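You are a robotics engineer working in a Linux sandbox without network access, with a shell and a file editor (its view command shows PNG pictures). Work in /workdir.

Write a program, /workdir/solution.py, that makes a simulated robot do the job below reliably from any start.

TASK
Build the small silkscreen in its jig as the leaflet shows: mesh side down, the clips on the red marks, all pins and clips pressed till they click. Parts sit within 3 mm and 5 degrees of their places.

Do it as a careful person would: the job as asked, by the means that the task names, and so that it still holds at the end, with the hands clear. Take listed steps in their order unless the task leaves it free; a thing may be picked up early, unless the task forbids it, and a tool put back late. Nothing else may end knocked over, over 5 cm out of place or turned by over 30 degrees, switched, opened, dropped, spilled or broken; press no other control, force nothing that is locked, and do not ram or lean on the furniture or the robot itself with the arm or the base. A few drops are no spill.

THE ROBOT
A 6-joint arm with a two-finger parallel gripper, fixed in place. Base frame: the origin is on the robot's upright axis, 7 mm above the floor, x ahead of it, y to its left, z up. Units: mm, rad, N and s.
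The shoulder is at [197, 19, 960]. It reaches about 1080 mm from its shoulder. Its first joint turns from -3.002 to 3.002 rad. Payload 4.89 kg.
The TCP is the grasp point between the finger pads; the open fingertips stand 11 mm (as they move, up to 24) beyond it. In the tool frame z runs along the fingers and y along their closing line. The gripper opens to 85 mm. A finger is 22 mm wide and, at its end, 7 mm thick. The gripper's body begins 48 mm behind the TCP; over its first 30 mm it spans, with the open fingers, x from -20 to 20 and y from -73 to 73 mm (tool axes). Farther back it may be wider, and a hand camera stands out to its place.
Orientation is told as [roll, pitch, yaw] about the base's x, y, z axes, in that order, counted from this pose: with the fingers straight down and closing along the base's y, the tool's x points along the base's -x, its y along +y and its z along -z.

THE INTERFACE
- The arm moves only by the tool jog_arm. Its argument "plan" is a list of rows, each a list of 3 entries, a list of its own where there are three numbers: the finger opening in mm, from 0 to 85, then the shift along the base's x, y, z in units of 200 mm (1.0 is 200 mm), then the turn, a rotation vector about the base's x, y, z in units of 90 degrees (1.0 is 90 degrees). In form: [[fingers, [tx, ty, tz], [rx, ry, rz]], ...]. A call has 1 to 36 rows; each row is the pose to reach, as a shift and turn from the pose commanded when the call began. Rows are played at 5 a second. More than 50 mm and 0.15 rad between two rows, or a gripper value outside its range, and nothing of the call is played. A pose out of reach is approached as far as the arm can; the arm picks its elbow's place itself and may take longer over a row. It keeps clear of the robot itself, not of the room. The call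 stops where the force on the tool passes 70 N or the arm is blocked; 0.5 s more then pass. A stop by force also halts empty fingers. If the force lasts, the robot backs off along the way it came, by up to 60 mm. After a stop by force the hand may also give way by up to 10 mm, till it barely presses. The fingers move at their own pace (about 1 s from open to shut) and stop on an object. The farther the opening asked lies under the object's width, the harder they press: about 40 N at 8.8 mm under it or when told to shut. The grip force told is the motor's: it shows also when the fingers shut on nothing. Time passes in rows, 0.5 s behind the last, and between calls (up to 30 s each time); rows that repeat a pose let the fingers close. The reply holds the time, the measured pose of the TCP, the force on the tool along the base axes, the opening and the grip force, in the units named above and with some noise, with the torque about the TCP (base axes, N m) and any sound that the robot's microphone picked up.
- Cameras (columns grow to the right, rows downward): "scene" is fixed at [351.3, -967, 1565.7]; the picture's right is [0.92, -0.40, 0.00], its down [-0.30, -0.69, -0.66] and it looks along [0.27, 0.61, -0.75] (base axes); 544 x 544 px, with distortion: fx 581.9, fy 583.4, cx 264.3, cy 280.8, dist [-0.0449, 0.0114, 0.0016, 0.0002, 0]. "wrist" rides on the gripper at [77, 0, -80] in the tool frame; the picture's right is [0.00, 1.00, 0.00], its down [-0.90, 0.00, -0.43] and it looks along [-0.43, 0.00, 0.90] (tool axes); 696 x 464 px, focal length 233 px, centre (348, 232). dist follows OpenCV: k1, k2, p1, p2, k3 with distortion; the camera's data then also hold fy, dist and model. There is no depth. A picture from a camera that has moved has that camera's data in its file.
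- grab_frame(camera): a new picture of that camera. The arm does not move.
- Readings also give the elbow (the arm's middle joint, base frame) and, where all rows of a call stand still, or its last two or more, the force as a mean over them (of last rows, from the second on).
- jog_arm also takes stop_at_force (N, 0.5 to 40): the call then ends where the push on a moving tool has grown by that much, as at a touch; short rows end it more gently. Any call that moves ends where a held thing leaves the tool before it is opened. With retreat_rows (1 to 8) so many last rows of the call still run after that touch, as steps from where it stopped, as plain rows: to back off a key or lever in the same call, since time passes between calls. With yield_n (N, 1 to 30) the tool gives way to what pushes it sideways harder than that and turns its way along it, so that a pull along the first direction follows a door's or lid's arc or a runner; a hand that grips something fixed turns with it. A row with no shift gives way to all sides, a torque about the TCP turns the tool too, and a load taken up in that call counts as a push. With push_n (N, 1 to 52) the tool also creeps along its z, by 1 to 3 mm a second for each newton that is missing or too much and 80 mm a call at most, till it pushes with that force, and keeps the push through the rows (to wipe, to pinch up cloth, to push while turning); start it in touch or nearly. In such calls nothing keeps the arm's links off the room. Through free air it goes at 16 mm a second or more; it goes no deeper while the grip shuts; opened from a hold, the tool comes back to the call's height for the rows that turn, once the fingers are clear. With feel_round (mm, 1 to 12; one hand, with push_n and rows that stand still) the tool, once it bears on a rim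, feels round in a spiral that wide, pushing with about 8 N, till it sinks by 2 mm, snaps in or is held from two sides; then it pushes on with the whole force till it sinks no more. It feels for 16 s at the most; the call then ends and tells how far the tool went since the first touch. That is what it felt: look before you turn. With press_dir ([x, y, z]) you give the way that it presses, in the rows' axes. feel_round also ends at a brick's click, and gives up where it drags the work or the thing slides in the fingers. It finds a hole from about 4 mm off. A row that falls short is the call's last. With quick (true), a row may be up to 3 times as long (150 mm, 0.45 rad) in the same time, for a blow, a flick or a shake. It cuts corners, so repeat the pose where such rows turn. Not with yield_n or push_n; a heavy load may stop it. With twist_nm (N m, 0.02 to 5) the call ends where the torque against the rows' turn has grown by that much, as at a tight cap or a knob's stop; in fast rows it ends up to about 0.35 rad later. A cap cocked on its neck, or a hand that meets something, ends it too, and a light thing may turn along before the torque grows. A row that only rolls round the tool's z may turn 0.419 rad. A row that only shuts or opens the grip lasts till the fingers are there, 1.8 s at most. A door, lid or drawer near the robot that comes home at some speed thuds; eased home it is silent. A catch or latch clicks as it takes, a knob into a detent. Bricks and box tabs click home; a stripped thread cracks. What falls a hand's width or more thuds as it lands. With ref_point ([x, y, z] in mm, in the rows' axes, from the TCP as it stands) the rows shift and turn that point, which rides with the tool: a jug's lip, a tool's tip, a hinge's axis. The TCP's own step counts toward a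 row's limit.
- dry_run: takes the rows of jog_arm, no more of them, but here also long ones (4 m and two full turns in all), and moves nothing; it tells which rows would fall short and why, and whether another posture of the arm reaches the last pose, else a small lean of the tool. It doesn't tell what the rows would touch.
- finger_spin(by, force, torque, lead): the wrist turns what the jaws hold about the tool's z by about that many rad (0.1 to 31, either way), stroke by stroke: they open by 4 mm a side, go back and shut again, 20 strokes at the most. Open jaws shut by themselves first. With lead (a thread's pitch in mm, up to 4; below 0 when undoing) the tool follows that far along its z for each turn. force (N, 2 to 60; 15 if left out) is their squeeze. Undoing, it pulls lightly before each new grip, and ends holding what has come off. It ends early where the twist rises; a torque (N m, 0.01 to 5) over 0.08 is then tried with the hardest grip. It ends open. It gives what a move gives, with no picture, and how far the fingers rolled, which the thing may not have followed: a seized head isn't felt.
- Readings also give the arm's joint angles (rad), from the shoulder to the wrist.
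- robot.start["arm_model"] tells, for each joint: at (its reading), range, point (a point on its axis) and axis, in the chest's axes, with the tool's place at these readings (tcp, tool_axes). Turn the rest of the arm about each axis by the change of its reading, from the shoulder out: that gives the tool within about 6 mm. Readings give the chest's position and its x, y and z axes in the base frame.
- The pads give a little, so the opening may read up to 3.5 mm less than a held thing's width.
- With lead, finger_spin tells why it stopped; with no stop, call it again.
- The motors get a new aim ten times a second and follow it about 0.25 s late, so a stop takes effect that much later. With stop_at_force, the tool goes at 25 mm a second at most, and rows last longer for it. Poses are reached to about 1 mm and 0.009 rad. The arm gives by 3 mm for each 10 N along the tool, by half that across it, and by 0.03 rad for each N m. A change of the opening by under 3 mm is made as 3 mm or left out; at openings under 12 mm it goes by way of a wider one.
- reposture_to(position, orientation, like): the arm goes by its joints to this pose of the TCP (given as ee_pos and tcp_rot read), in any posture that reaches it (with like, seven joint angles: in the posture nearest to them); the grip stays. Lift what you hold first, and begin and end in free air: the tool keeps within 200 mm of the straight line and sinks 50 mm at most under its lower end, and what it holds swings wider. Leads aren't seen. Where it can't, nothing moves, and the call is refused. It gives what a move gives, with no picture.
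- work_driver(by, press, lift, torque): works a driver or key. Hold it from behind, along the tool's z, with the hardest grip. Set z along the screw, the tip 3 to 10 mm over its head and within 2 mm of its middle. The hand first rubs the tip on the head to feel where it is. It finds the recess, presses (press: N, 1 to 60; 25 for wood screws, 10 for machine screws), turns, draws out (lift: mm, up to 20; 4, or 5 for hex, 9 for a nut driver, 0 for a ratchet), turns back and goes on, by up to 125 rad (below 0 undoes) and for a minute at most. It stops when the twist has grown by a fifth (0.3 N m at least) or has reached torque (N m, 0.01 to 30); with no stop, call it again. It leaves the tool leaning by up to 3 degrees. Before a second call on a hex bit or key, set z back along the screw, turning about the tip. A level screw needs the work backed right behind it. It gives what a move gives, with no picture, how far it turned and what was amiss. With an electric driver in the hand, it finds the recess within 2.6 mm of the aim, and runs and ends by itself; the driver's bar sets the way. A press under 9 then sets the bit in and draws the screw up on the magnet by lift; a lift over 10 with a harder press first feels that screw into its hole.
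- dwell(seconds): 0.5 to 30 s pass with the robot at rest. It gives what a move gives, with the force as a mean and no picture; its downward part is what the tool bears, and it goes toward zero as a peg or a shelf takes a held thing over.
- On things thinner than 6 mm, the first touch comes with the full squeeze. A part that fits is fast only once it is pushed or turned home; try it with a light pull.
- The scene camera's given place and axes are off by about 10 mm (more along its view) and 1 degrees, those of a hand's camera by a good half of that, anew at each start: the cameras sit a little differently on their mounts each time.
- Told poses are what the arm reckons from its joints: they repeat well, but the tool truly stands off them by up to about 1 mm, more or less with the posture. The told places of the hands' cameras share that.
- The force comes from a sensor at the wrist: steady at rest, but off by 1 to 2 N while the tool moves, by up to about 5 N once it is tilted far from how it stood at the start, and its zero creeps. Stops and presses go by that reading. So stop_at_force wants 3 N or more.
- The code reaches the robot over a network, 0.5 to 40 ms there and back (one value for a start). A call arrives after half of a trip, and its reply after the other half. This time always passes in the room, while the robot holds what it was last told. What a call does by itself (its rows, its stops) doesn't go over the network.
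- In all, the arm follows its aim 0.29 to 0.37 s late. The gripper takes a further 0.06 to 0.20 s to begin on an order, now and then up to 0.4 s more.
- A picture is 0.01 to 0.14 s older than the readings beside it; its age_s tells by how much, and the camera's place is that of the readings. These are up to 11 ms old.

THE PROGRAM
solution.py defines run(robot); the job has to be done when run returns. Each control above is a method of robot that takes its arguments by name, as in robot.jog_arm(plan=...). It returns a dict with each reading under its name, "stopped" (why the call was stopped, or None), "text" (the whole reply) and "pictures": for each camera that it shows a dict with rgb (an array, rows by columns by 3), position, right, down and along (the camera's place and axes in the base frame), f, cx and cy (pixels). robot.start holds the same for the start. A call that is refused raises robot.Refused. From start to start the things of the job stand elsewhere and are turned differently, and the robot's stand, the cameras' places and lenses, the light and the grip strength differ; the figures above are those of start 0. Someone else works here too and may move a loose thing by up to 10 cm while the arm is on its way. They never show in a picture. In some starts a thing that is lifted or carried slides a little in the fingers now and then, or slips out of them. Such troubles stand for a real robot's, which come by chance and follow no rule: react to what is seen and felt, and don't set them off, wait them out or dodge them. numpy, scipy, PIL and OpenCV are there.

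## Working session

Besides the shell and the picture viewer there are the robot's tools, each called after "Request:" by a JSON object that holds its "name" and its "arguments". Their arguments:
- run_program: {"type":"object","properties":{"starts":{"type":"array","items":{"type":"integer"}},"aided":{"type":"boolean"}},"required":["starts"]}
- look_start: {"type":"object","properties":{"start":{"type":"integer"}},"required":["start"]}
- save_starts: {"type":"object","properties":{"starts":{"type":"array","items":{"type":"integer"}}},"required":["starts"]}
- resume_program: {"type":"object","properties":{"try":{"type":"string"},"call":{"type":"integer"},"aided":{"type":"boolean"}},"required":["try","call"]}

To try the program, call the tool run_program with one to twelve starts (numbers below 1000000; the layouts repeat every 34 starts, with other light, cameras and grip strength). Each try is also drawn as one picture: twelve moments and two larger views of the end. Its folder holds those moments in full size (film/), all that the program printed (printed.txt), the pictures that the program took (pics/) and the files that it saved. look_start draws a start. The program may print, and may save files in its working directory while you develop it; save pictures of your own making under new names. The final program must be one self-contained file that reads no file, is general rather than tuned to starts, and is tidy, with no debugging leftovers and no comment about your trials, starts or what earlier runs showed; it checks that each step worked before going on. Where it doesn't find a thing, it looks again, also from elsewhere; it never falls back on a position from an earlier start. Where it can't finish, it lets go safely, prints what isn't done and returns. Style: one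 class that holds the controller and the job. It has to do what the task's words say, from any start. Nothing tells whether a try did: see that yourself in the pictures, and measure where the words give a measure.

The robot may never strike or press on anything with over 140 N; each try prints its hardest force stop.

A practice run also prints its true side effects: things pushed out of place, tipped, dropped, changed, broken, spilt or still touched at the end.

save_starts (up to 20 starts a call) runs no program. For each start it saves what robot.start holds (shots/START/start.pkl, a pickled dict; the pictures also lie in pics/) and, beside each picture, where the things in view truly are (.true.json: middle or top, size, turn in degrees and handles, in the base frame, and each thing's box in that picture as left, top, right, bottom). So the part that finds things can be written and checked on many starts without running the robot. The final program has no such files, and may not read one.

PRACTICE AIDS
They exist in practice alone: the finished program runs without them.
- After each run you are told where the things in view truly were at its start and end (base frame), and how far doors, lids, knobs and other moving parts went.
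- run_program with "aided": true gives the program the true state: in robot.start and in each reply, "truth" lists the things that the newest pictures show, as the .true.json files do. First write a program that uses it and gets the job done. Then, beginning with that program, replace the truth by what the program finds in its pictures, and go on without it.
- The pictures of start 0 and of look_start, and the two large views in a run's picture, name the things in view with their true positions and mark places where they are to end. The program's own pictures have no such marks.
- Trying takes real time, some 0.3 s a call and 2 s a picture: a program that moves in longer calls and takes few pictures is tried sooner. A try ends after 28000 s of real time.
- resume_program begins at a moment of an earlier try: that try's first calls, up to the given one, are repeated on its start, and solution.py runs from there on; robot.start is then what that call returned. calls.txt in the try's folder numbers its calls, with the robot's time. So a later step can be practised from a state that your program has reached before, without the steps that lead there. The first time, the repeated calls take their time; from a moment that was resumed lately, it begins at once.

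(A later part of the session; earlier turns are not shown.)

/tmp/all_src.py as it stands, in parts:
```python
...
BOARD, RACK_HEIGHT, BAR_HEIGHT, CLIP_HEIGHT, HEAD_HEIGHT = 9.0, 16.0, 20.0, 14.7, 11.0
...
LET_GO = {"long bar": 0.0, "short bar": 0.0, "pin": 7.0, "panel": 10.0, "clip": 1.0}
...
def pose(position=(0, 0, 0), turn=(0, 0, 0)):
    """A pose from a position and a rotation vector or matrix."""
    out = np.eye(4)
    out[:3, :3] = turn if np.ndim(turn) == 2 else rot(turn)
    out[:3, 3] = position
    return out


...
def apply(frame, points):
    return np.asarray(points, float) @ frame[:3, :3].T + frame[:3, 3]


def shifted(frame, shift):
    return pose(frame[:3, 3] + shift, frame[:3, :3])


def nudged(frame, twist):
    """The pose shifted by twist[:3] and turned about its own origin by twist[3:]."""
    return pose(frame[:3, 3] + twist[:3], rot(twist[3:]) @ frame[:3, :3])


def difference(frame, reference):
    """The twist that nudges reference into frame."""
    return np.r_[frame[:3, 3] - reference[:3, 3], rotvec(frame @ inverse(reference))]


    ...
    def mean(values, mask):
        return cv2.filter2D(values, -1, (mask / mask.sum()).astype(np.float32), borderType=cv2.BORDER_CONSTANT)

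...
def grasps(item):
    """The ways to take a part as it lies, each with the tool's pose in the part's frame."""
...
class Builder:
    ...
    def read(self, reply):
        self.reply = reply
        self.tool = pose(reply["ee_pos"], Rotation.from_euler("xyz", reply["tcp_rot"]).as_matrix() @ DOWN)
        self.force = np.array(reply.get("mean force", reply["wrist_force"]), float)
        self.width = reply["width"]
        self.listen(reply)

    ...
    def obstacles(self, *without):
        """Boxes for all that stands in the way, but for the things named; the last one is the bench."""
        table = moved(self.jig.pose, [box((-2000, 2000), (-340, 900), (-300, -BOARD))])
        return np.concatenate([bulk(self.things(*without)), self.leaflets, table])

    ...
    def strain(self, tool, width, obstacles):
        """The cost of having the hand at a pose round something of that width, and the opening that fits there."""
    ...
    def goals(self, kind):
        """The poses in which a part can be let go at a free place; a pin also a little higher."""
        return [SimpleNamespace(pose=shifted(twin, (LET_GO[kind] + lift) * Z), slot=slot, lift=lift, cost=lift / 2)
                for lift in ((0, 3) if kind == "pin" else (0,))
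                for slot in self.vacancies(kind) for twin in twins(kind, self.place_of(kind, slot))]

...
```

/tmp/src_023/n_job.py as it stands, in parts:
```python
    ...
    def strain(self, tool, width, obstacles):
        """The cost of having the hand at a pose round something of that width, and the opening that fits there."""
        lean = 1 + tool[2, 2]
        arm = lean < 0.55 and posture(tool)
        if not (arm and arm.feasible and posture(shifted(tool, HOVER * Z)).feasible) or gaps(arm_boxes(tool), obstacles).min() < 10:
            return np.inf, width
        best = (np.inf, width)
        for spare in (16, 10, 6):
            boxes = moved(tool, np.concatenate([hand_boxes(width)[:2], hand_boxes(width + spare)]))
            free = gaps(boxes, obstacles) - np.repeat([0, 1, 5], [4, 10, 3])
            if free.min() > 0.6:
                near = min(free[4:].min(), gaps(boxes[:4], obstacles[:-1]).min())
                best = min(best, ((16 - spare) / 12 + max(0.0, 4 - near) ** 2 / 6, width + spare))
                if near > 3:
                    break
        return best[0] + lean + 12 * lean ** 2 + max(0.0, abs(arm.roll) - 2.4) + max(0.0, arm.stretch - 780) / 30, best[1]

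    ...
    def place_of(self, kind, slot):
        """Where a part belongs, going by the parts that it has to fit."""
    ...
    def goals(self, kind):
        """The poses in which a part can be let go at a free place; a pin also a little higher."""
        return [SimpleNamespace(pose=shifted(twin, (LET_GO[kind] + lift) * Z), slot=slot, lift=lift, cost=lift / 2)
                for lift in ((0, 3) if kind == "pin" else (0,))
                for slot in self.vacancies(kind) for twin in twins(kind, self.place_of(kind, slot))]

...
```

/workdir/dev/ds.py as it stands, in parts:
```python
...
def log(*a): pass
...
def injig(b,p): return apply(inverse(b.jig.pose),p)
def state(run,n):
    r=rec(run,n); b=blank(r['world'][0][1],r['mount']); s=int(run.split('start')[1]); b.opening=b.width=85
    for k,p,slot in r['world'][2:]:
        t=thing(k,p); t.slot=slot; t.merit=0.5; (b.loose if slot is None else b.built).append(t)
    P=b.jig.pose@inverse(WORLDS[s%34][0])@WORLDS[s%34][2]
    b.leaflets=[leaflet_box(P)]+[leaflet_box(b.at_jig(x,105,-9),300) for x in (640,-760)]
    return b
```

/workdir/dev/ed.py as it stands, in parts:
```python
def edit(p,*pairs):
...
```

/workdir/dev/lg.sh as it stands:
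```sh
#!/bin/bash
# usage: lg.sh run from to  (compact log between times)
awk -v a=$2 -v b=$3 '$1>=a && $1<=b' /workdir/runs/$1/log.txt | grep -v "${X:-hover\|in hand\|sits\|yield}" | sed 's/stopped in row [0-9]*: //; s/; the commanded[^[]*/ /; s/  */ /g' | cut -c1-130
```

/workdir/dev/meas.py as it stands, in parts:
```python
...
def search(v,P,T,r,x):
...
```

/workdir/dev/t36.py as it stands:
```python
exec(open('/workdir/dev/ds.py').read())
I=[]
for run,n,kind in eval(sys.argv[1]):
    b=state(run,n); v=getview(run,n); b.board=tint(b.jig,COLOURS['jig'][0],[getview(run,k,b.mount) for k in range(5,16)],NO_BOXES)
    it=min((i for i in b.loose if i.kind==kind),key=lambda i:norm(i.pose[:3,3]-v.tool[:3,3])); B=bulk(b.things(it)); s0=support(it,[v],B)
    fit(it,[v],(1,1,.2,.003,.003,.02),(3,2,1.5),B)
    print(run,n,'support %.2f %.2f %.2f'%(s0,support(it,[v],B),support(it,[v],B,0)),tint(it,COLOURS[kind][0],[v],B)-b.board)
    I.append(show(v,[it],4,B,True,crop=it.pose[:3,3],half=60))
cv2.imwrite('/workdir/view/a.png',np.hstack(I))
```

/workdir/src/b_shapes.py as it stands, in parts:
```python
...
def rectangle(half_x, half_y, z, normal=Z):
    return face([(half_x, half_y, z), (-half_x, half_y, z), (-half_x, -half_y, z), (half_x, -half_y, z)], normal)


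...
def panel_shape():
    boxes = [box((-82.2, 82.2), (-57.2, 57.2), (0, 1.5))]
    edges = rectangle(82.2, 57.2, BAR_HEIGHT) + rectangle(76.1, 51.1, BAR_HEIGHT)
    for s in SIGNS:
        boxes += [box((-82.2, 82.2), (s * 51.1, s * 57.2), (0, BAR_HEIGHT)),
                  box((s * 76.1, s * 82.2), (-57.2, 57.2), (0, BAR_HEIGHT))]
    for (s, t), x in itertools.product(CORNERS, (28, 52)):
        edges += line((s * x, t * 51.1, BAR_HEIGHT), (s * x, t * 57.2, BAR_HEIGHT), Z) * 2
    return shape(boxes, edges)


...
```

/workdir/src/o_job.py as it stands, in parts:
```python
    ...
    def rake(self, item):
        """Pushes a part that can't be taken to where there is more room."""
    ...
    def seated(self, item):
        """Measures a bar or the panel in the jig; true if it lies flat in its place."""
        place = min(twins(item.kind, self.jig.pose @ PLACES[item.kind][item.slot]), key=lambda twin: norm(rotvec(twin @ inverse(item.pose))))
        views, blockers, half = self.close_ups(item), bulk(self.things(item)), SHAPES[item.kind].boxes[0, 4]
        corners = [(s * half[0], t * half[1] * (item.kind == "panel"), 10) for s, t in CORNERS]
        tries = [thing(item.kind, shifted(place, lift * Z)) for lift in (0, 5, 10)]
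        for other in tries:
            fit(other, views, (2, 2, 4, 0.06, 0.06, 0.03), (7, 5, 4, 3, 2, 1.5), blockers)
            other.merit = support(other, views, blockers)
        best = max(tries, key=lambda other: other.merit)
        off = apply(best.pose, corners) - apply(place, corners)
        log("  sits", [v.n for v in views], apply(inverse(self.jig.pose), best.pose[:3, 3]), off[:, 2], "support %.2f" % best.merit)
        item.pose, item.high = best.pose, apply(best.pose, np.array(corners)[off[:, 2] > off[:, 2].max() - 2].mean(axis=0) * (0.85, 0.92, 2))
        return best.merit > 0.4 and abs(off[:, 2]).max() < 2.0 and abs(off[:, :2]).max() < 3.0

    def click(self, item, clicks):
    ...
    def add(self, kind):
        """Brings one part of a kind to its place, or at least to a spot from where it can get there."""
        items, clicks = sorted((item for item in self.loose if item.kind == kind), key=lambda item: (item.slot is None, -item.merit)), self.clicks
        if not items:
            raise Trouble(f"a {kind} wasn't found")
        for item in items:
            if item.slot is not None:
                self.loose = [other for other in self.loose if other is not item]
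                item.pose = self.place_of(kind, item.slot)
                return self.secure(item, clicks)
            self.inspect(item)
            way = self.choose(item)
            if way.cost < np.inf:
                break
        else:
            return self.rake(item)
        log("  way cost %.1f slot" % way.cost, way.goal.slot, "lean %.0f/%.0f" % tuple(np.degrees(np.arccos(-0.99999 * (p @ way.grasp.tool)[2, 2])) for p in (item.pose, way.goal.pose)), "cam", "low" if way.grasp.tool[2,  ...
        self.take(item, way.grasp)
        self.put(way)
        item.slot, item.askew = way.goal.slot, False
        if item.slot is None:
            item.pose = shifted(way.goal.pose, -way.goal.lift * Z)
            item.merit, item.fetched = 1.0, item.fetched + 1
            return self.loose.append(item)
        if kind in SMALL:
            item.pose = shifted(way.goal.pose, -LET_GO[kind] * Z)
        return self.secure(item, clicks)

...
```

```bash
cd /workdir && X=zzz dev/lg.sh 029_start108 440 570; cat > dev/t37.py <<'EOF'
exec(open('/workdir/dev/ds.py').read())
run='029_start108'
n=int(re.search(r'inspect panel \[(\d+), (\d+)',open(f'runs/{run}/log.txt').read())[2])
b=state(run,n+1); it=[i for i in b.loose if i.kind=='panel'][0]; O=b.obstacles(it)
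G=grasps(it); c=np.array([b.strain(it.pose@g.tool,g.width,O)[0] for g in G]); print(len(G),np.isfinite(c).sum(),c.min())
for goal in b.goals('panel'):
    d=np.array([b.strain(goal.pose@g.tool,g.width,O)[0] for g in G]); print(np.isfinite(d).sum(),(c+d).min(),injig(b,goal.pose[:3,3]))
print(n)
EOF
python dev/t37.py; X="hover\|yield" dev/lg.sh 029_start115 370 600
```

```text
 441 yield 14 [-0.21 0.16 0.24] False
 441 put (0, 0) short 0.2 [ 0.7 0. -2.5]
 456 press 24 N touch 3.0 end [-0.62 -0.57 -3.4 ] [-1.3 1.15] lean 0.0 snap
 465 sits [59, 60] [-0.24 68.66 0.41] [0.33 0.33 0.48 0.48] support 0.87
 473 sits [61, 62] [ 0.22 -68.68 0.33] [0.31 0.31 0.35 0.35] support 0.89
 482 sits [63, 64] [93.77 -0.21 0.56] [0.25 0.25 0.88 0.88] support 0.80
 490 sits [65, 66] [-94.17 -0.24 0.92] [0.27 0.27 1.56 1.56] support 0.80
 499 inspect panel [67, 68] merit 0.93 tilt 0.2 [235.76 34.18 -7.88] T [-0.1 1. -0.5] tilt 0/0
 522 RAKE [ 0.53 45.3 0.22] None
 532 inspect panel [69, 70] merit 0.09 tilt 0.8 [239.4 68.98 -9.41] T [ -3.1 -33.9 1. ] tilt 0/1
 532 round merit 0.93 tilt 0.2 [235.84 34.16 -8.16] T [-0.2 1. -0.2] tilt 0/0
 542 inspect panel [71, 72] merit 0.89 tilt 0.2 [235.8 34.13 -8.31] T [-0.1 1. -0.1] tilt 0/0
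 569 RAKE [ 0.39 45.06 0.34] None
224 100 1.63558336368308e-07
0 inf [-0.104 -0.118 10.   ]
0 inf [-0.104 -0.118 10.   ]
68
 374 inspect pin [51, 52] merit 0.41 tilt 99.1 [ 121.03 -152.24 1.6 ] T [-0.6 -1.3 -5. ] tilt 76/99
 374 round merit 0.39 tilt 99.1 [ 120.99 -152.19 2.21] T [-0.5 -1.4 -5.6] tilt 76/99
 374 way cost 5.0 slot 2 lean 48/44 cam high 32 32
 389 shut short 0.4 15.6 46.4
 395 in hand 54 [-0. -0. 1.54] -0.00 sure 0.50 w 15.6 T [ 3.9 -2.4 0.5] tilt 16/0
 398 put (0, 0) short 10.4 [ 0.2 -1.7 4.5]
 402 put (1, 0) short 10.1 [-0.3 -1.8 3.7]
 405 put (-1, 0) short 10.2 [-0.3 -1.5 3.6]
 409 put (0, 1) short 10.2 [-0.3 -0.8 0.3]
 413 put (0, -1) short 10.3 [ 0.1 -1.8 3.7]
 419 put (2, 0) short 9.5 [-0.4 -0.7 0.5]
 423 put (-2, 0) short 10.3 [-0.3 -0.8 0. ]
 426 put (1, 1) short 10.1 [ 0.4 -2.2 4. ]
 430 put (1, -1) short 10.2 [-0.7 -1.5 3.6]
 434 put (-1, 1) short 10.3 [-0.3 -1.5 4. ]
 438 put (-1, -1) short 10.3 [ 0.3 -0.7 0. ]
 442 put (0, 2) short 10.2 [ 0.1 -1. 0. ]
 446 put (0, -2) short 10.5 [-0.1 -1.5 3. ]
 456 put (3, 0) short 3.7 [ 0.4 -0.2 8. ]
 465 press 0 N touch -4.3 end [ 0.16 -0.63 -4.3 ] [0.13 0.05] lean 0.0
 470 press 1 N touch -4.0 end [ 0.06 -0.83 -4. ] [-0.25 0. ] lean 0.0
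 472 TROUBLE a pin doesn't sit in its place None [-93.84 68.52 76.62]
 522 hole 0 [70, 71] merit 0.04 [ 0.65 -2.22 7.04 -0.01 -0.24]
 531 hole 2 [72, 73] merit 0.07 [ 1.48 2.49 7.01 0.1 -0.29]
 531 found cl 0.77 cl 0.74 cl 0.70 cl 0.64 pi 0.54 pi 0.49 pa 0.88 missing [] 55 69
 538 inspect pin [74, 75] merit 0.54 tilt 93.8 [-213.64 98.24 -1.35] T [-0.3 -0.8 0.2] tilt 92/94
 538 way cost 5.5 slot None lean 7/9 cam high 32 32
 550 shut short -0.6 16.0 46.2
 554 in hand 77 [-0. -0. -0.36] 0.24 sure 0.66 w 16.0 T [-0.2 -0.3 -0.3] tilt 76/76
 554 SLID
 557 put (0, 0) short 2.3 [-0.3 0.7 -0.1]
 570 inspect pin [78, 79] merit 0.62 tilt 78.5 [-202.2 58.87 -1.43] T [-0.2 -1.1 -0.8] tilt 76/79
 570 way cost 2.5 slot 2 lean 48/28 cam high 32 32
 585 shut short -0.1 15.6 46.4
 590 in hand 81 [-0. -0. 0.12] 0.00 sure 0.62 w 15.6 T [-0.5 0.1 0. ] tilt 0/0
 597 put (0, 0) short 1.3 [ 0.1 -0.4 -1.4]
```

```bash
cd /workdir && python - <<'EOF'
exec(open('/workdir/dev/ed.py').read())
edit('b_shapes.py',('edges = rectangle(82.2, 57.2, BAR_HEIGHT) + ','edges = rectangle(82.2, 57.2, 0, -Z) + rectangle(82.2, 57.2, BAR_HEIGHT) + '))
edit('n_job.py',
('at a free place; a pin also a little higher.','at a free place, or a little over it.'),
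('''                for lift in ((0, 3) if kind == "pin" else (0,))
                for slot''','''                for lift in (0, 3) for slot'''),
('if free.min() > 0.6:','if free.min() > 0.6 - 0.3 * self.setbacks:'))
edit('o_job.py',
('''        item.pose, item.high = best.pose, apply(best.pose, np.array(corners)[off[:, 2] > off[:, 2].max() - 2].mean(axis=0) * (0.85, 0.92, 2))
        return best.merit > 0.4 and abs(off[:, 2]).max() < 2.0 and abs(off[:, :2]).max() < 3.0
''','''        highest = np.array(corners)[off[:, 2] > off[:, 2].max() - 2].mean(axis=0)
        flat = best.merit > 0.4 and abs(off[:, 2]).max() < 2.0 and abs(off[:, :2]).max() < 3.0
        item.pose = nudged(place, difference(best.pose, place) * (1, 1, 0, 0, 0, 1)) if flat else best.pose
        item.high = apply(best.pose, highest * (0.85, 0.92, 2))
        return flat
'''),
('''        else:
            return self.rake(item)''','''        else:
            self.setbacks += 1
            return self.rake(item)'''),
('item.pose = shifted(way.goal.pose, -LET_GO[kind] * Z)','item.pose = self.place_of(kind, item.slot)'))
EOF
head -1 runs/029_start115/log.txt; python dev/t36.py "[('029_start115',51,'pin'),('029_start115',52,'pin'),('029_start115',53,'pin')]"
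```

```text
  58 found lo 0.89 lo 0.85 sh 0.89 sh 0.87 cl 0.76 cl 0.69 cl 0.67 cl 0.64 pi 0.64 pi 0.51 pi 0.47 pi 0.43 pa 0.87 missing [] 5 15
029_start115 51 support 0.22 0.37 0.37 [-0.885 -0.177 -0.238]
029_start115 52 support 0.36 0.40 0.40 [-0.975 -0.175 -0.226]
029_start115 53 support 0.24 0.25 0.25 [-1.059 -0.176 -0.235]
```

View /workdir/view/a.png

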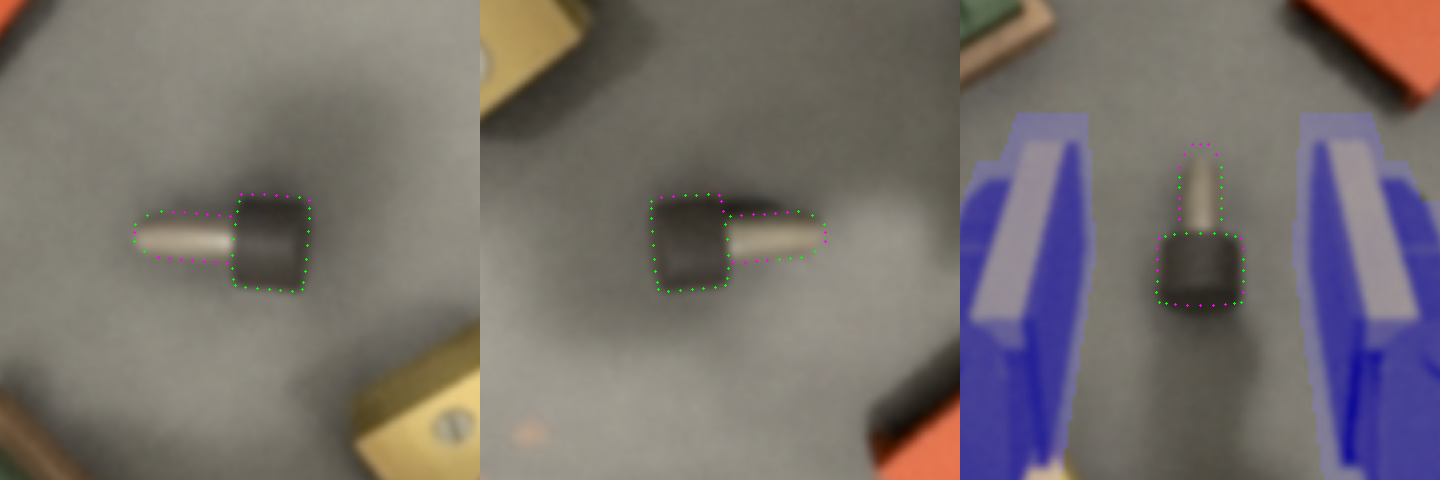

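```bash
cd /workdir && ls src dev && wc -l src/*.py && cat dev/mk.sh && cat dev/log.py
```

```text
dev:
ba.py
base.py
ds.py
ed.py
jig0.pkl
jigs.pkl
lg.sh
lib.py
log.py
meas.py
meas2.py
mk.sh
mont.py
pins.pkl
pins2.pkl
sum.py
t1.py
t10.py
t11.py
t12.py
t13.py
t14.py
t15.py
t16.py
t17.py
t18.py
t19.py
t2.py
t20.py
t21.py
t22.py
t23.py
t24.py
t25.py
t26.py
t27.py
t28.py
t29.py
t3.py
t30.py
t31.py
t32.py
t33.py
t34.py
t35.py
t36.py
t37.py
t4.py
t5.py
t6.py
t7.py
t8.py
t9.py
v1.py
vv.py
worlds.pkl
x1.py
x10.py
x2.py
x3.py
x4.py
x5.py
x6.py
x7.py
x8.py
x9.py

src:
a_head.py
b_shapes.py
c_arm.py
d_vision.py
e_detect.py
f_grasp.py
k_motion.py
l_look.py
m_find.py
n_job.py
o_job.py
  147 src/a_head.py
  135 src/b_shapes.py
   79 src/c_arm.py
  168 src/d_vision.py
  195 src/e_detect.py
   71 src/f_grasp.py
  113 src/k_motion.py
  100 src/l_look.py
   78 src/m_find.py
  127 src/n_job.py
  317 src/o_job.py
 1530 total
#!/bin/bash
cd /workdir; cat src/*.py "$@" > solution.py; python -c "import ast;ast.parse(open('solution.py').read())" && wc -l solution.py


# ---- dev ----
import pickle as _pk, time as _tm, re as _re
_count=[0]
_B=[None]
def _logsnap(self):
    _B[0]=self
    r=self.listen(self.robot.grab_frame(camera="wrist")); picture=r["pictures"]["wrist"]; self.truth=r.get('truth')
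    v=make_view(picture,self.tool,self.width,self.mount); v.n=_count[0]
    W=[(t.kind,t.pose,getattr(t,'slot',None)) for t in self.things() if t is not None]
    _pk.dump(dict(pic=picture,tool=self.tool,width=self.width,mount=self.mount,t=self.reply['t'],truth=self.truth,world=W,held=self.held and self.held.kind,grip=self.grip),open('v%03d.pkl'%_count[0],'wb')); _count[0]+=1
    return v
Builder.snap=_logsnap
np.set_printoptions(precision=2,suppress=True,linewidth=170)
def log(*a):
    with open('log.txt','a') as f: print('%4.0f'%(_B[0].reply['t'] if _B[0] else 0),*[np.round(x,3) if isinstance(x,np.ndarray) else x for x in a if not (isinstance(x,str) and x=='')],file=f)
def heard(b):
    return ' '.join(l for l in b.reply['text'].split('\n') if _re.search('sound|heard|click|thud',l))
_KIND={'long frame bar':'long bar','short frame bar':'short bar','yellow mesh panel':'panel','corner pin':'pin','red frame clip':'clip'}
def true(b,item):
    T=getattr(b,'truth',None)
    if not T: return ''
    if isinstance(T,dict): T=T.get('things') or sum([v if isinstance(v,list) else v.get('things',[]) for v in T.values()],[])
    m=apply(item.pose,{'pin':(0,0,-3.5),'clip':(0,0,7.3)}.get(item.kind,(0,0,10)))
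    c=[(norm(np.array(t['centre'])-m),i) for i,t in enumerate(T) if _KIND.get(t['name'])==item.kind]
    if not c: return 'T none'
    t=T[min(c)[1]]
    return 'T %s tilt %s/%.0f'%(np.round(np.array(t['centre'])-m,1),t['tilt'],np.degrees(np.arccos(np.clip(item.pose[2,2],-1,1))))
def restore(robot,run,n):
    r=_pk.load(open(f'/workdir/runs/{run}/v{n:03d}.pkl','rb'))
    if 'ee_pos' not in robot.start: robot.start=robot.dwell(seconds=0.5)
    b=Builder(robot); _B[0]=b; b.mount=r['mount']; b.settle_on(r['world'][0][1]); b.opening=b.width
    b.leaflets=[leaflet_box(b.at_jig(0,140,-9))]
    for k,p,slot in r['world'][2:]:
        t=thing(k,p); t.slot=slot; t.merit=0.5
        (b.loose if slot is None else b.built).append(t)
    if r['held']: b.held=thing(r['held'],r['tool']@r['grip']); b.grip=r['grip']; b.opening=max(0,b.width-10)
    return b
_read=Builder.read
def _logread(self,reply):
    _read(self,reply); st=reply.get('stopped'); h=heard(self) if 'text' in reply else ''
    if (st and 'as much as was asked' not in st and 'left the tool' not in st) or (h and h!='heard: snap') or norm(self.force)>65: log('  EVENT',st and st[:90],h,self.force)
Builder.read=_logread
```

```bash
cd /workdir && cat src/a_head.py src/b_shapes.py src/c_arm.py src/d_vision.py
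```

```text
"""Builds the small silkscreen in its jig: long bars, short bars, pins, mesh panel, clips.

Units are mm, rad and N. Poses are 4 x 4 matrices in the robot's base frame. The jig's frame
has its origin in the middle of the board's top, x along the long bars and y away from the robot.
Parts are found and measured by fitting their edges to the hand camera's pictures.
"""
import itertools
from types import SimpleNamespace

import cv2
import numpy as np
from scipy.spatial.transform import Rotation

X, Y, Z = np.eye(3)
SIGNS = (1, -1)
CORNERS = list(itertools.product(SIGNS, SIGNS))
DOWN = np.diag([-1.0, 1.0, -1.0])
NO_BOXES = np.zeros((0, 5, 3))

BENCH_GUESS = 738.0
BOARD, RACK_HEIGHT, BAR_HEIGHT, CLIP_HEIGHT, HEAD_HEIGHT = 9.0, 16.0, 20.0, 14.7, 11.0
RACK_AT = (-10.0, -165.0)
PAD_GIVE = 0.3
SAG = 0.1
FULL_STRETCH = 806.0
HOVER = 40.0
MOST_STEPS, MOST_SETBACKS = 50, 7
SURVEY = [(-100, 40), (-300, 40), (-200, -95), (-300, -210), (-100, -210), (0, -95),
          (100, -210), (290, -210), (200, -95), (290, 40), (100, 40)]

SMALL = ("pin", "clip")
# How high over its place a part is let go, and how much higher it may stop and still have entered.
LET_GO = {"long bar": 0.0, "short bar": 0.0, "pin": 7.0, "panel": 10.0, "clip": 1.0}
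ENTERED = {"long bar": 7.0, "short bar": 7.0, "pin": 8.5, "panel": 4.0, "clip": 5.0}

# The ratings from which a part counts as found, and as worth a closer look.
SURE = {"long bar": 0.55, "short bar": 0.55, "pin": 0.35, "panel": 0.5, "clip": 0.5}
LIKELY = {"long bar": 0.35, "short bar": 0.35, "pin": 0.15, "panel": 0.3, "clip": 0.25}
# Heights over the bench at which a part may come to lie.
LEVELS = (0.0, 5.0, 9.0, 15.0, 20.0, 29.0)


# ---- Poses and boxes ----

def rot(vector):
    return cv2.Rodrigues(np.asarray(vector, float))[0]


def rotvec(matrix):
    return Rotation.from_matrix(matrix[:3, :3]).as_rotvec()


def pose(position=(0, 0, 0), turn=(0, 0, 0)):
    """A pose from a position and a rotation vector or matrix."""
    out = np.eye(4)
    out[:3, :3] = turn if np.ndim(turn) == 2 else rot(turn)
    out[:3, 3] = position
    return out


def inverse(frame):
    return pose(-frame[:3, :3].T @ frame[:3, 3], frame[:3, :3].T)


def apply(frame, points):
    return np.asarray(points, float) @ frame[:3, :3].T + frame[:3, 3]


def shifted(frame, shift):
    return pose(frame[:3, 3] + shift, frame[:3, :3])


def nudged(frame, twist):
    """The pose shifted by twist[:3] and turned about its own origin by twist[3:]."""
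    return pose(frame[:3, 3] + twist[:3], rot(twist[3:]) @ frame[:3, :3])


def difference(frame, reference):
    """The twist that nudges reference into frame."""
    return np.r_[frame[:3, 3] - reference[:3, 3], rotvec(frame @ inverse(reference))]


def heading(frame, axis=0):
    return np.arctan2(frame[1, axis], frame[0, axis])


def wrap(angle):
    return (angle + np.pi) % (2 * np.pi) - np.pi


def unit(vectors):
    return vectors / np.maximum(np.linalg.norm(vectors, axis=-1, keepdims=True), 1e-9)


def norm(vector):
    return float(np.linalg.norm(vector))


def box(x, y, z):
    """A box from three ranges. Its rows are the three axes, the middle and the half sizes."""
    low, high = np.array([x, y, z], float).T
    return np.vstack([np.eye(3), (low + high) / 2, abs(high - low) / 2])


def beam(start, end, across, half):
    along = unit(end - start)
    return np.array([along, across, np.cross(along, across), (start + end) / 2,
                     [norm(end - start) / 2, half, half]])


def moved(frame, boxes):
    out = np.array(boxes, float)
    out[:, :4] = out[:, :4] @ frame[:3, :3].T
    out[:, 3] += frame[:3, 3]
    return out


def corners_of(boxes, margin=0.0):
    signs = np.array(list(itertools.product(SIGNS, repeat=3)))
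    return boxes[:, None, 3] + (signs * (boxes[:, None, 4] + margin)) @ boxes[:, :3]


def gaps(boxes, others, far=30.0):
    """For each box its distance from the nearest of the others; below 0 where they overlap."""
    offset = others[None, :, 3] - boxes[:, None, 3]
    outside = np.maximum(abs(np.einsum("ijk,jak->ija", offset, others[:, :3])) - others[:, 4], 0)
    rough = np.linalg.norm(outside, axis=2) - np.linalg.norm(boxes[:, 4], axis=1)[:, None]
    i, j = np.nonzero(rough < far)
    out = np.full(len(boxes), far)
    if len(i):
        a, b = boxes[i], others[j]
        mixed = unit(np.cross(a[:, :3, None], b[:, None, :3] + 1e-7)).reshape(-1, 9, 3)
        axes = np.concatenate([a[:, :3], b[:, :3], mixed], axis=1)
        span = sum(abs(axes @ c[:, :3].transpose(0, 2, 1)) @ c[:, 4, :, None] for c in (a, b))
        np.minimum.at(out, i, (abs(axes @ offset[i, j, :, None]) - span).max(axis=(1, 2)))
    return out


def hidden(eye, points, boxes, slack=0.4):
    """Which of the points lie behind or inside one of the boxes, seen from the eye."""
    if len(boxes) == 0 or len(points) == 0:
        return np.zeros(len(points), bool)
    start = np.einsum("bak,bk->ba", boxes[:, :3], eye - boxes[:, 3])
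    way = ((points - eye) @ boxes[:, :3].reshape(-1, 3).T).reshape(len(points), -1, 3) + 1e-9
    middle, half = -start / way, (boxes[:, 4] - slack) / abs(way)
    enter, leave = (middle - half).max(axis=2), (middle + half).min(axis=2)
    return ((enter < leave) & (enter < 1) & (enter > 0)).any(axis=1)


# ---- Shapes: boxes for their bulk, and edge samples of (point, tangent, face normal) ----

def line(start, end, normal):
    start, end = np.array(start, float), np.array(end, float)
    length, along = norm(end - start), unit(end - start)
    count = int(np.clip(length / 3.5, 1, 18))
    steps = np.linspace(2.0, length - 2.0, count) if count > 1 else [length / 2]
    return [(start + step * along, along, normal) for step in steps]


def face(corners, normal):
    return sum((line(a, b, normal) for a, b in zip(corners, corners[1:] + corners[:1])), [])


def rectangle(half_x, half_y, z, normal=Z):
    return face([(half_x, half_y, z), (-half_x, half_y, z), (-half_x, -half_y, z), (half_x, -half_y, z)], normal)


def ring(x, y, z, radius, normal=Z):
    spokes = [rot(Z * angle) @ X for angle in np.arange(12) * np.pi / 6]
    return [((x, y, z) + radius * spoke, np.cross(Z, spoke), normal) for spoke in spokes]


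def prism(right_side, half):
    """The edges of a profile in x and z, given by its right side from below, drawn out along y."""
    profile = right_side + [(-x, z) for x, z in right_side[::-1]]
    edges = sum((face([(x, s * half, z) for x, z in profile], s * Y) for s in SIGNS), [])
    for (a, b), (c, d) in zip(profile, profile[1:] + profile[:1]):
        edges += face([(a, half, b), (c, half, d), (c, -half, d), (a, -half, b)], unit(np.array([d - b, 0.0, a - c])))
    return edges


def shape(boxes, edges):
    return SimpleNamespace(boxes=np.array(boxes), edges=np.array(edges, float))


def jig_shape():
    boxes, edges = [box((-122, 122), (-97, 97), (-BOARD, 0))], rectangle(122, 97, 0)
    for s, t in CORNERS:
        boxes += [box((s * 75.2, s * 117.8), (t * 80.9, t * 92.9), (0, 9)),
                  box((s * 105.8, s * 117.8), (t * 50.4, t * 92.9), (0, 9))]
        edges += ring(s * 55, t * 89, 0.3, 3.7)
        edges += line((s * 75.2, t * 80.9, 0), (s * 105.8, t * 80.9, 0), -t * Y)
        edges += line((s * 105.8, t * 50.4, 0), (s * 105.8, t * 80.9, 0), -s * X)
        edges += line((s * 75.2, t * 80.9, 0), (s * 75.2, t * 92.9, 0), -s * X)
        edges += line((s * 105.8, t * 50.4, 0), (s * 117.8, t * 50.4, 0), -t * Y)
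    return shape(boxes, edges)


def rack_shape():
    holes = sum((ring(x, 0, RACK_HEIGHT, 4.1) for x in (-66, -22, 22, 66)), [])
    return shape([box((-90, 90), (-16, 16), (0, RACK_HEIGHT))], rectangle(90, 16, RACK_HEIGHT) + holes)


def bar_shape(length, shoulder, lap):
    """A bar with half laps at both ends; lap is the range of heights that they keep."""
    low, high = (length, shoulder) if lap[0] == 0 else (shoulder, length)
    edges = prism([(low, 0), (low, 10), (high, 10), (high, BAR_HEIGHT)], 11)
    for s in SIGNS:
        edges += ring(s * (length - 11), 0, lap[0], 4.1, -Z) + ring(s * (length - 11), 0, lap[1], 4.1)
    return shape([box((-shoulder, shoulder), (-11, 11), (0, BAR_HEIGHT)), box((-length, length), (-11, 11), lap)], edges)


def panel_shape():
    boxes = [box((-82.2, 82.2), (-57.2, 57.2), (0, 1.5))]
    edges = rectangle(82.2, 57.2, 0, -Z) + rectangle(82.2, 57.2, BAR_HEIGHT) + rectangle(76.1, 51.1, BAR_HEIGHT)
    for s in SIGNS:
        boxes += [box((-82.2, 82.2), (s * 51.1, s * 57.2), (0, BAR_HEIGHT)),
                  box((s * 76.1, s * 82.2), (-57.2, 57.2), (0, BAR_HEIGHT))]
    for (s, t), x in itertools.product(CORNERS, (28, 52)):
        edges += line((s * x, t * 51.1, BAR_HEIGHT), (s * x, t * 57.2, BAR_HEIGHT), Z) * 2
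    return shape(boxes, edges)


def clip_shape():
    boxes = [box((-18.1, 18.1), (-12, 12), (12.2, CLIP_HEIGHT))]
    boxes += [box((s * 14.9, s * 18.1), (-12, 12), (0, CLIP_HEIGHT)) for s in SIGNS]
    return shape(boxes, prism([(14.9, 12.2), (14.9, 0), (18.1, 0), (18.1, CLIP_HEIGHT)], 12))


def pin_shape():
    rings = [(z, 8) for z in (11, 8, 5.5, 3, 0)] + [(11, 4)] + [(z, 4) for z in (-3, -6, -9, -12, -15)] + [(-18, 2.3)]
    return shape([box((-7.5, 7.5), (-7.5, 7.5), (0, HEAD_HEIGHT)), box((-3.5, 3.5), (-3.5, 3.5), (-18, 0))],
                 sum((ring(0, 0, z, radius) for z, radius in rings), []))


def pin_outline(eye):
    """A pin's outline seen from the eye, both in the pin's frame, whose origin is under the head."""
    toward = unit(eye * (1, 1, 0) + 1e-6)
    side, slope = np.cross(Z, toward), eye[2] / (norm(eye[:2]) + 1e-6)
    covered = 6.9 * abs(slope) + (slope > 0)
    edges = []
    for s in SIGNS:
        edges += [(s * 8 * side + z * Z, Z) for z in (1.5, 3.5, 5.5, 7.5, 9.5)]
        edges += [(s * 4 * side - z * Z, Z) for z in np.arange(2.0, 15.0, 2.0) if z > covered or slope < 0]
        edges += [(s * 3.15 * side - 16.5 * Z, unit(s * 1.7 * side + 3 * Z))] if slope < 2 else []
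    far = -toward if slope > 0 else toward
    arcs = [(HEAD_HEIGHT, 8, far, np.linspace(-1.25, 1.25, 9)), (0, 8, -far, np.linspace(-1.25, 1.25, 9))]
    for z, radius, middle, angles in arcs + ([(-18, 2.3, -far, (-0.7, 0, 0.7))] if slope < 2 else []):
        for angle in angles:
            spoke = np.cos(angle) * middle + np.sin(angle) * side
            if z != 0 or slope > 0 or abs(angle) > 0.55:
                edges.append((radius * spoke + z * Z, (-spoke[1], spoke[0], 0)))
    return np.array([(point, tangent, unit(eye)) for point, tangent in edges])


SHAPES = {"jig": jig_shape(), "rack": rack_shape(), "long bar": bar_shape(105, 82.6, (0, 10)),
          "short bar": bar_shape(80, 57.6, (10, 20)), "panel": panel_shape(), "clip": clip_shape(), "pin": pin_shape()}


# The parts' places in the jig's frame, in the leaflet's order.
PLACES = {"long bar": [pose((0, s * 69, 0)) for s in SIGNS],
          "short bar": [pose((s * 94, 0, 0), Z * np.pi / 2) for s in SIGNS],
          "pin": [pose((s * 94, t * 69, BAR_HEIGHT)) for s, t in CORNERS],
          "panel": [pose()],
          "clip": [pose((s * 40, t * 65.6, 22.5 - CLIP_HEIGHT), Z * np.pi / 2) for s, t in CORNERS]}


def thing(kind, place):
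    return SimpleNamespace(kind=kind, pose=place, slot=None, askew=False, fetched=0)


def middle_of(item):
    return apply(item.pose, SHAPES[item.kind].edges[:, 0].mean(axis=0))


def bulk(things):
    return np.concatenate([NO_BOXES] + [moved(item.pose, SHAPES[item.kind].boxes) for item in things])


def leaflet_box(foot, half=212):
    """A leaflet that leans back from the x axis of foot, with its stand behind it."""
    return moved(foot @ pose(turn=-0.44 * X), [box((-half, half), (0, 110), (0, 300))])[0]


# ---- The hand and the arm ----

def fingertip(opening):
    """How far the fingertips stand beyond the TCP."""
    return np.sqrt(57.5 ** 2 - (opening / 2 - 5.7) ** 2) - 33


def hand_boxes(opening):
    """The hand in the tool's frame; the first two boxes are the finger pads."""
    tip, y = fingertip(opening), opening / 2
    boxes = [box((-11, 11), (s * y, s * (y + 7.5)), (tip - 38, tip)) for s in SIGNS]
    for s in SIGNS:
        boxes += [box((-9, 9), (s * y, s * (y + 11)), (tip - 38, tip - 9)),
                  box((-9, 9), (s * y, s * (y + 19)), (tip - 45, tip - 18)),
                  box((-14, 14), (s * (y + 2), s * (y + 32)), (tip - 58, tip - 33)),
                  box((-20, 20), (s * (y * 0.5 + 5), s * (y * 0.65 + 46)), (-92, tip - 55)),
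                  box((-20, 20), (s * (y * 0.5 + 5), s * (y * 0.3 + 61)), (-92, tip - 68))]
    return np.array(boxes + [box((-38, 38), (-40, 40), (-300, -72)), box((38, 100), (-22, 22), (-112, -70)),
                             box((-70, -38), (-20, 20), (-128, -82))])


def posture(tool):
    """The arm's posture for a tool pose, with the elbow and the wrist up."""
    axis = tool[:3, 2]
    wrist = tool[:3, 3] - 242 * axis - (60, 0, 960)
    swing = np.arctan2(wrist[1], wrist[0]) - np.arcsin(134 / max(norm(wrist[:2]), 135))
    ahead, left = np.array([[np.cos(swing), np.sin(swing), 0], [-np.sin(swing), np.cos(swing), 0]])
    out = unit(np.cross(axis, left))
    end = wrist - 100 * out
    stretch = np.hypot(end @ ahead, end[2])
    roll = np.arctan2(out @ tool[:3, 1], -out @ tool[:3, 0])
    return SimpleNamespace(swing=swing, roll=roll, stretch=stretch, ahead=ahead, left=left, out=out, end=end,
                           feasible=280 < stretch < FULL_STRETCH and abs(roll) < 2.95 and abs(swing) < 2.9)


def arm_boxes(tool):
    """The wrist joints and the forearm in the base frame."""
    arm = posture(tool)
    spread = np.arccos(np.clip((425 ** 2 + arm.stretch ** 2 - 392 ** 2) / (2 * 425 * arm.stretch), -1, 1))
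    rise = np.arctan2(arm.end[2], arm.end @ arm.ahead) + spread
    end = arm.end + (60, 0, 960)
    elbow = 425 * (np.cos(rise) * arm.ahead + np.sin(rise) * Z) + (60, 0, 960)
    return np.array([beam(end - 55 * arm.out, end + 100 * arm.out, arm.left, 38),
                     beam(end - 185 * arm.left, end, arm.out, 42),
                     beam(end - 134 * arm.left, elbow, arm.left, 42)])


def lean_and_yaw(tool):
    """A tool's lean from straight down as a rotation vector, and its yaw within the wrist's range."""
    axis = np.cross(-Z, tool[:3, 2])
    lean = unit(axis) * np.arctan2(norm(axis), -tool[2, 2])
    arm = posture(tool)
    middle = arm.swing - arm.roll
    return lean, middle + wrap(heading(rot(-lean) @ tool[:3, :3] @ DOWN) - middle)


def tool_pose(position, yaw, lean=(0, 0, 0)):
    """A tool pose; with no lean the fingers point down and the camera lies opposite to yaw."""
    return pose(position, rot(lean) @ rot(Z * yaw) @ DOWN)


def outward(point):
    """The rotation vector that leans a tool's fingers away from the robot by 1 rad."""
    return np.cross(unit((point - 60 * X) * (1, 1, 0)), Z)


def backed(tool, distance):
    """The tool drawn upward along the faces of its pads."""
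    return shifted(tool, distance * unit(Z - tool[2, 1] * tool[:3, 1]))


def between(start, goal, step=47.0, turn=0.14):
    """Poses in even steps from start to goal, turning the way that the wrist's range allows."""
    (lean, yaw), (last_lean, last_yaw) = lean_and_yaw(start), lean_and_yaw(goal)
    shift, tilt, spin = goal[:3, 3] - start[:3, 3], last_lean - lean, last_yaw - yaw
    count = int(max(norm(shift) / step, np.hypot(norm(tilt) + 0.6 * abs(spin) * min(norm(tilt), 0.5), spin) / turn)) + 1
    return [tool_pose(start[:3, 3] + shift * k, yaw + spin * k, lean + tilt * k) for k in np.arange(1, count + 1) / count]


# ---- Pictures ----

MIX = np.array([[0.58, 1.6, 1.0], [0.58, -1.6, 1.0], [0.58, 0.0, -2.0]], np.float32)
UNMIX = np.linalg.inv(MIX)
GAMMA = 2.2


def make_view(picture, tool=None, opening=0.0, mount=np.eye(4)):
    """A picture with its camera, its colours evened out for edge finding, and where the hand leaves it free."""
    light = cv2.GaussianBlur((picture["rgb"].astype(np.float32) + 5) ** GAMMA, (0, 0), 0.6)
    smooth = cv2.GaussianBlur(picture["rgb"].astype(np.float32), (0, 0), 0.6)
    told = pose(picture["position"], np.array([picture["right"], picture["down"], picture["along"]]).T)
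    view = SimpleNamespace(light=light, rgb=smooth, tones=np.sqrt(smooth + 5) @ MIX, told=told, camera=told @ mount, tool=tool,
                           focal=np.array([picture["f"], picture.get("fy", picture["f"])]), dist=picture.get("dist"),
                           centre=np.array([picture["cx"], picture["cy"]]), free=np.zeros(smooth.shape[:2], np.uint8))
    view.free[3:-3, 3:-3] = 1
    if tool is not None:
        view.free[-45:] = 0
        view.free = uncovered(view, corners_of(moved(tool, hand_boxes(opening)[:-3]), 1.0))
    return view


def uncovered(view, bodies):
    """Where a view is free and none of some bodies, each given by its corners, shows in it."""
    free = view.free.copy()
    for corners in bodies:
        cv2.fillConvexPoly(free, cv2.convexHull(np.clip(project(view, corners), -3000, 3000).astype(np.int32)), 0)
    return free


def project(view, points):
    local = apply(inverse(view.camera), points)
    flat = local[..., :2] / np.maximum(local[..., 2:], 1.0)
    if view.dist is not None:
        square = np.minimum((flat ** 2).sum(axis=-1, keepdims=True), 1.0)
        flat = flat * (1 + view.dist[0] * square + view.dist[1] * square ** 2)
    return flat * view.focal + view.centre


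def sample(image, pixels):
    flat = pixels.reshape(len(pixels), -1, 2).astype(np.float32)
    values = cv2.remap(image, flat, None, cv2.INTER_LINEAR, borderMode=cv2.BORDER_REPLICATE)
    return values.reshape(pixels.shape[:-1] + image.shape[2:])


def rectify(view, image, free, frame, xs, ys):
    """The image as it lies on the x-y plane of a frame, and where on that plane it is free."""
    grid = np.dstack([*np.meshgrid(xs, ys), np.zeros((len(ys), len(xs)))])
    pixels = project(view, apply(frame, grid))
    return sample(image, pixels), sample(free, pixels)


def spot_jig(view, middle, reach, step):
    """The best match, on the level of middle, for four green guides round a plain board."""
    xs = np.arange(-reach, reach + step, step)
    image, valid = rectify(view, np.log(view.rgb + 8), view.free, pose(middle), xs, xs)
    valid = valid.astype(np.float32)
    green, warm = (image[..., 1] - image[..., 0]) * valid, (image[..., 0] - image[..., 2]) * valid
    grid = np.dstack(np.meshgrid(*[np.arange(-140, 141, step)] * 2))

    def mean(values, mask):
        return cv2.filter2D(values, -1, (mask / mask.sum()).astype(np.float32), borderType=cv2.BORDER_CONSTANT)

    best = (-np.inf, None)
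    for angle in np.radians(np.arange(0, 180, step)):
        x, y = np.moveaxis(grid @ rot(Z * angle)[:2, :2], 2, 0)
        guides = (abs(x) < 119) & (abs(y) < 94) & (abs(x) > 75) & (abs(y) > 50) & ((abs(x) > 106) | (abs(y) > 81))
        board = (abs(x) < 100) & (abs(y) < 75)
        level = mean(green, board)
        spread = np.sqrt(np.maximum(mean(green ** 2, board) - level ** 2, 0))
        score = np.min([mean(green, guides & (x * s > 0) & (y * t > 0)) for s, t in CORNERS], axis=0) - level - 2 * spread
        score = np.minimum(score, mean(warm, board) - mean(warm, guides)) * (mean(valid, board | guides) > 0.97)
        row, column = np.unravel_index(score.argmax(), score.shape)
        if score[row, column] > best[0]:
            place = middle + np.array([xs[column], xs[row], 0])
            outward = (rot(Z * angle) @ Y) @ (place - 60 * X) > 0
            best = (score[row, column], pose(place, Z * (angle if outward else angle - np.pi)))
    return best


def true_tones(view, patches):
    """The tones of small patches, kept linear in the light within each so that blur doesn't shift an edge."""
    light = sample(view.light, patches)
    return light * (light.mean(axis=(1, 2), keepdims=True) ** (0.5 / GAMMA - 1) * 0.5 / GAMMA) @ MIX


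def trace(view, item, radius, blockers):
    """Looks within radius pixels of each visible edge sample of a thing for an edge in the picture."""
    eye = view.camera[:3, 3]
    own_eye = apply(inverse(item.pose), eye)
    if item.kind == "pin":
        edges = pin_outline(own_eye)
    else:
        edges = SHAPES[item.kind].edges
        edges = edges[(unit(own_eye - edges[:, 0]) * edges[:, 2]).sum(axis=1) > 0.3]
        blockers = np.concatenate([blockers, bulk([item])])
    if len(edges) < 4:
        return None
    points = apply(item.pose, edges[:, 0])
    keep = (sample(view.free, project(view, points)) > 0) & ((points - eye) @ view.camera[:3, 2] > 30)
    keep[keep] = ~hidden(eye, points[keep], blockers)
    if keep.sum() < 4:
        return None
    edges, points = edges[keep], points[keep]
    pixels = project(view, points)
    along = unit(project(view, points + 0.3 * edges[:, 1] @ item.pose[:3, :3].T) - pixels)
    across = along[:, ::-1] * (-1, 1)
    offsets = np.arange(-radius - 1.5, radius + 1.51, 0.5)
    spots = pixels[:, None, None] + offsets[:, None, None] * across[:, None, None] \
        + np.array([-1.2, 0, 1.2])[:, None] * along[:, None, None]
    patch = sample(view.tones, spots) if item.kind == "pin" else true_tones(view, spots)
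    profile, drift = patch.mean(axis=2), np.linalg.norm(patch[:, 2:-2, 2] - patch[:, 2:-2, 0], axis=2)
    slope, offsets = np.linalg.norm(profile[:, 2:] - profile[:, :-2], axis=2), offsets[2:-2]
    before, middle, after = slope[:, :-2], slope[:, 1:-1], slope[:, 2:]
    peaks = np.where((middle >= before) & (middle >= after), middle, 0)
    pick = np.arange(len(points)), np.argmax(np.sqrt(peaks) * np.exp(-(offsets / radius) ** 2), axis=1)
    bend = np.minimum(before[pick] - 2 * middle[pick] + after[pick], -1e-6)
    miss = offsets[pick[1]] + np.clip(0.25 * (before[pick] - after[pick]) / bend, -0.5, 0.5)
    local = apply(inverse(view.camera), points)
    pull = np.c_[across, -(across * local[:, :2]).sum(axis=1) / local[:, 2]] * view.focal[0] / local[:, 2:]
    straight = peaks[pick] ** 2 / (peaks[pick] ** 2 + drift[pick] ** 2 + 0.01)
    return SimpleNamespace(edges=edges, points=points, local=local, pull=pull, miss=miss, straight=straight,
                           strength=np.clip(peaks[pick] / 0.5 - 0.4, 0, 1))


def evidence(view, item, radius, blockers):
    """Normal equations of one view for a twist of the thing and a twist of the camera on its mount."""
    seen = trace(view, item, radius, blockers)
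    if seen is None:
        return np.zeros((12, 12)), np.zeros(12)
    pull = seen.pull @ view.camera[:3, :3].T
    rows = np.c_[pull, np.cross(seen.points - item.pose[:3, 3], pull), -seen.pull, -np.cross(seen.local, seen.pull)]
    weights = seen.strength / (1 + (seen.miss / (0.3 * radius)) ** 2) / (0.35 * radius) ** 2
    matrix, vector = rows.T @ (rows * weights[:, None]), rows.T @ (weights * seen.miss)
    wobble = np.diag(np.repeat([0.15, 0.0004], 3) ** -2.0)
    share = matrix[:, 6:] @ np.linalg.inv(matrix[6:, 6:] + wobble)
    return matrix - share @ matrix[6:], vector - share @ vector[6:]


def fit(item, views, spread, radii, blockers=NO_BOXES, axes=np.eye(3)):
    """Moves a thing onto its edges in the views. spread: how far it may be off along and about axes."""
    start, frame = item.pose, np.kron(np.eye(2), axes)
    prior = frame @ np.diag(np.asarray(spread, float) ** -2) @ frame.T
    for radius in radii:
        matrix, vector = map(sum, zip(*[evidence(view, item, radius, blockers) for view in views]))
        item.pose = nudged(item.pose, np.linalg.solve(matrix[:6, :6] + prior, vector[:6] - prior @ difference(item.pose, start)))


def support(item, views, blockers=NO_BOXES, unseen=1.0):
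    """How well a thing's visible edges, its length and both its ends alike, lie on edges in the views (0 to 1).

    unseen is what an end counts for that doesn't show.
    """
    seen = [found for found in (trace(view, item, 1.5, blockers) for view in views) if found]
    if not seen:
        return 0.0
    edges, strength, miss, straight = (np.concatenate([getattr(found, key) for found in seen])
                                       for key in ("edges", "strength", "miss", "straight"))
    hits = strength * np.exp(-(miss / 0.9) ** 2)
    if item.kind == "pin":
        shaft = edges[:, 0, 2] < -0.1
        shares = [1.3 * (hits * straight)[part].sum() / (part.sum() + 1) for part in (shaft, ~shaft) if part.sum() > 3]
        return float(np.sqrt(shares[0] * shares[-1])) if shares else 0.0
    group = np.sign(edges[:, 0, 0]) * (abs(edges[:, 1, 0]) < 0.99)
    shares = [hits[group == value].mean() if (group == value).sum() >= 6 else unseen for value in (-1, 0, 1)]
    return float((hits.mean() + min(shares) * (len(hits) > 15)) / 2)
```

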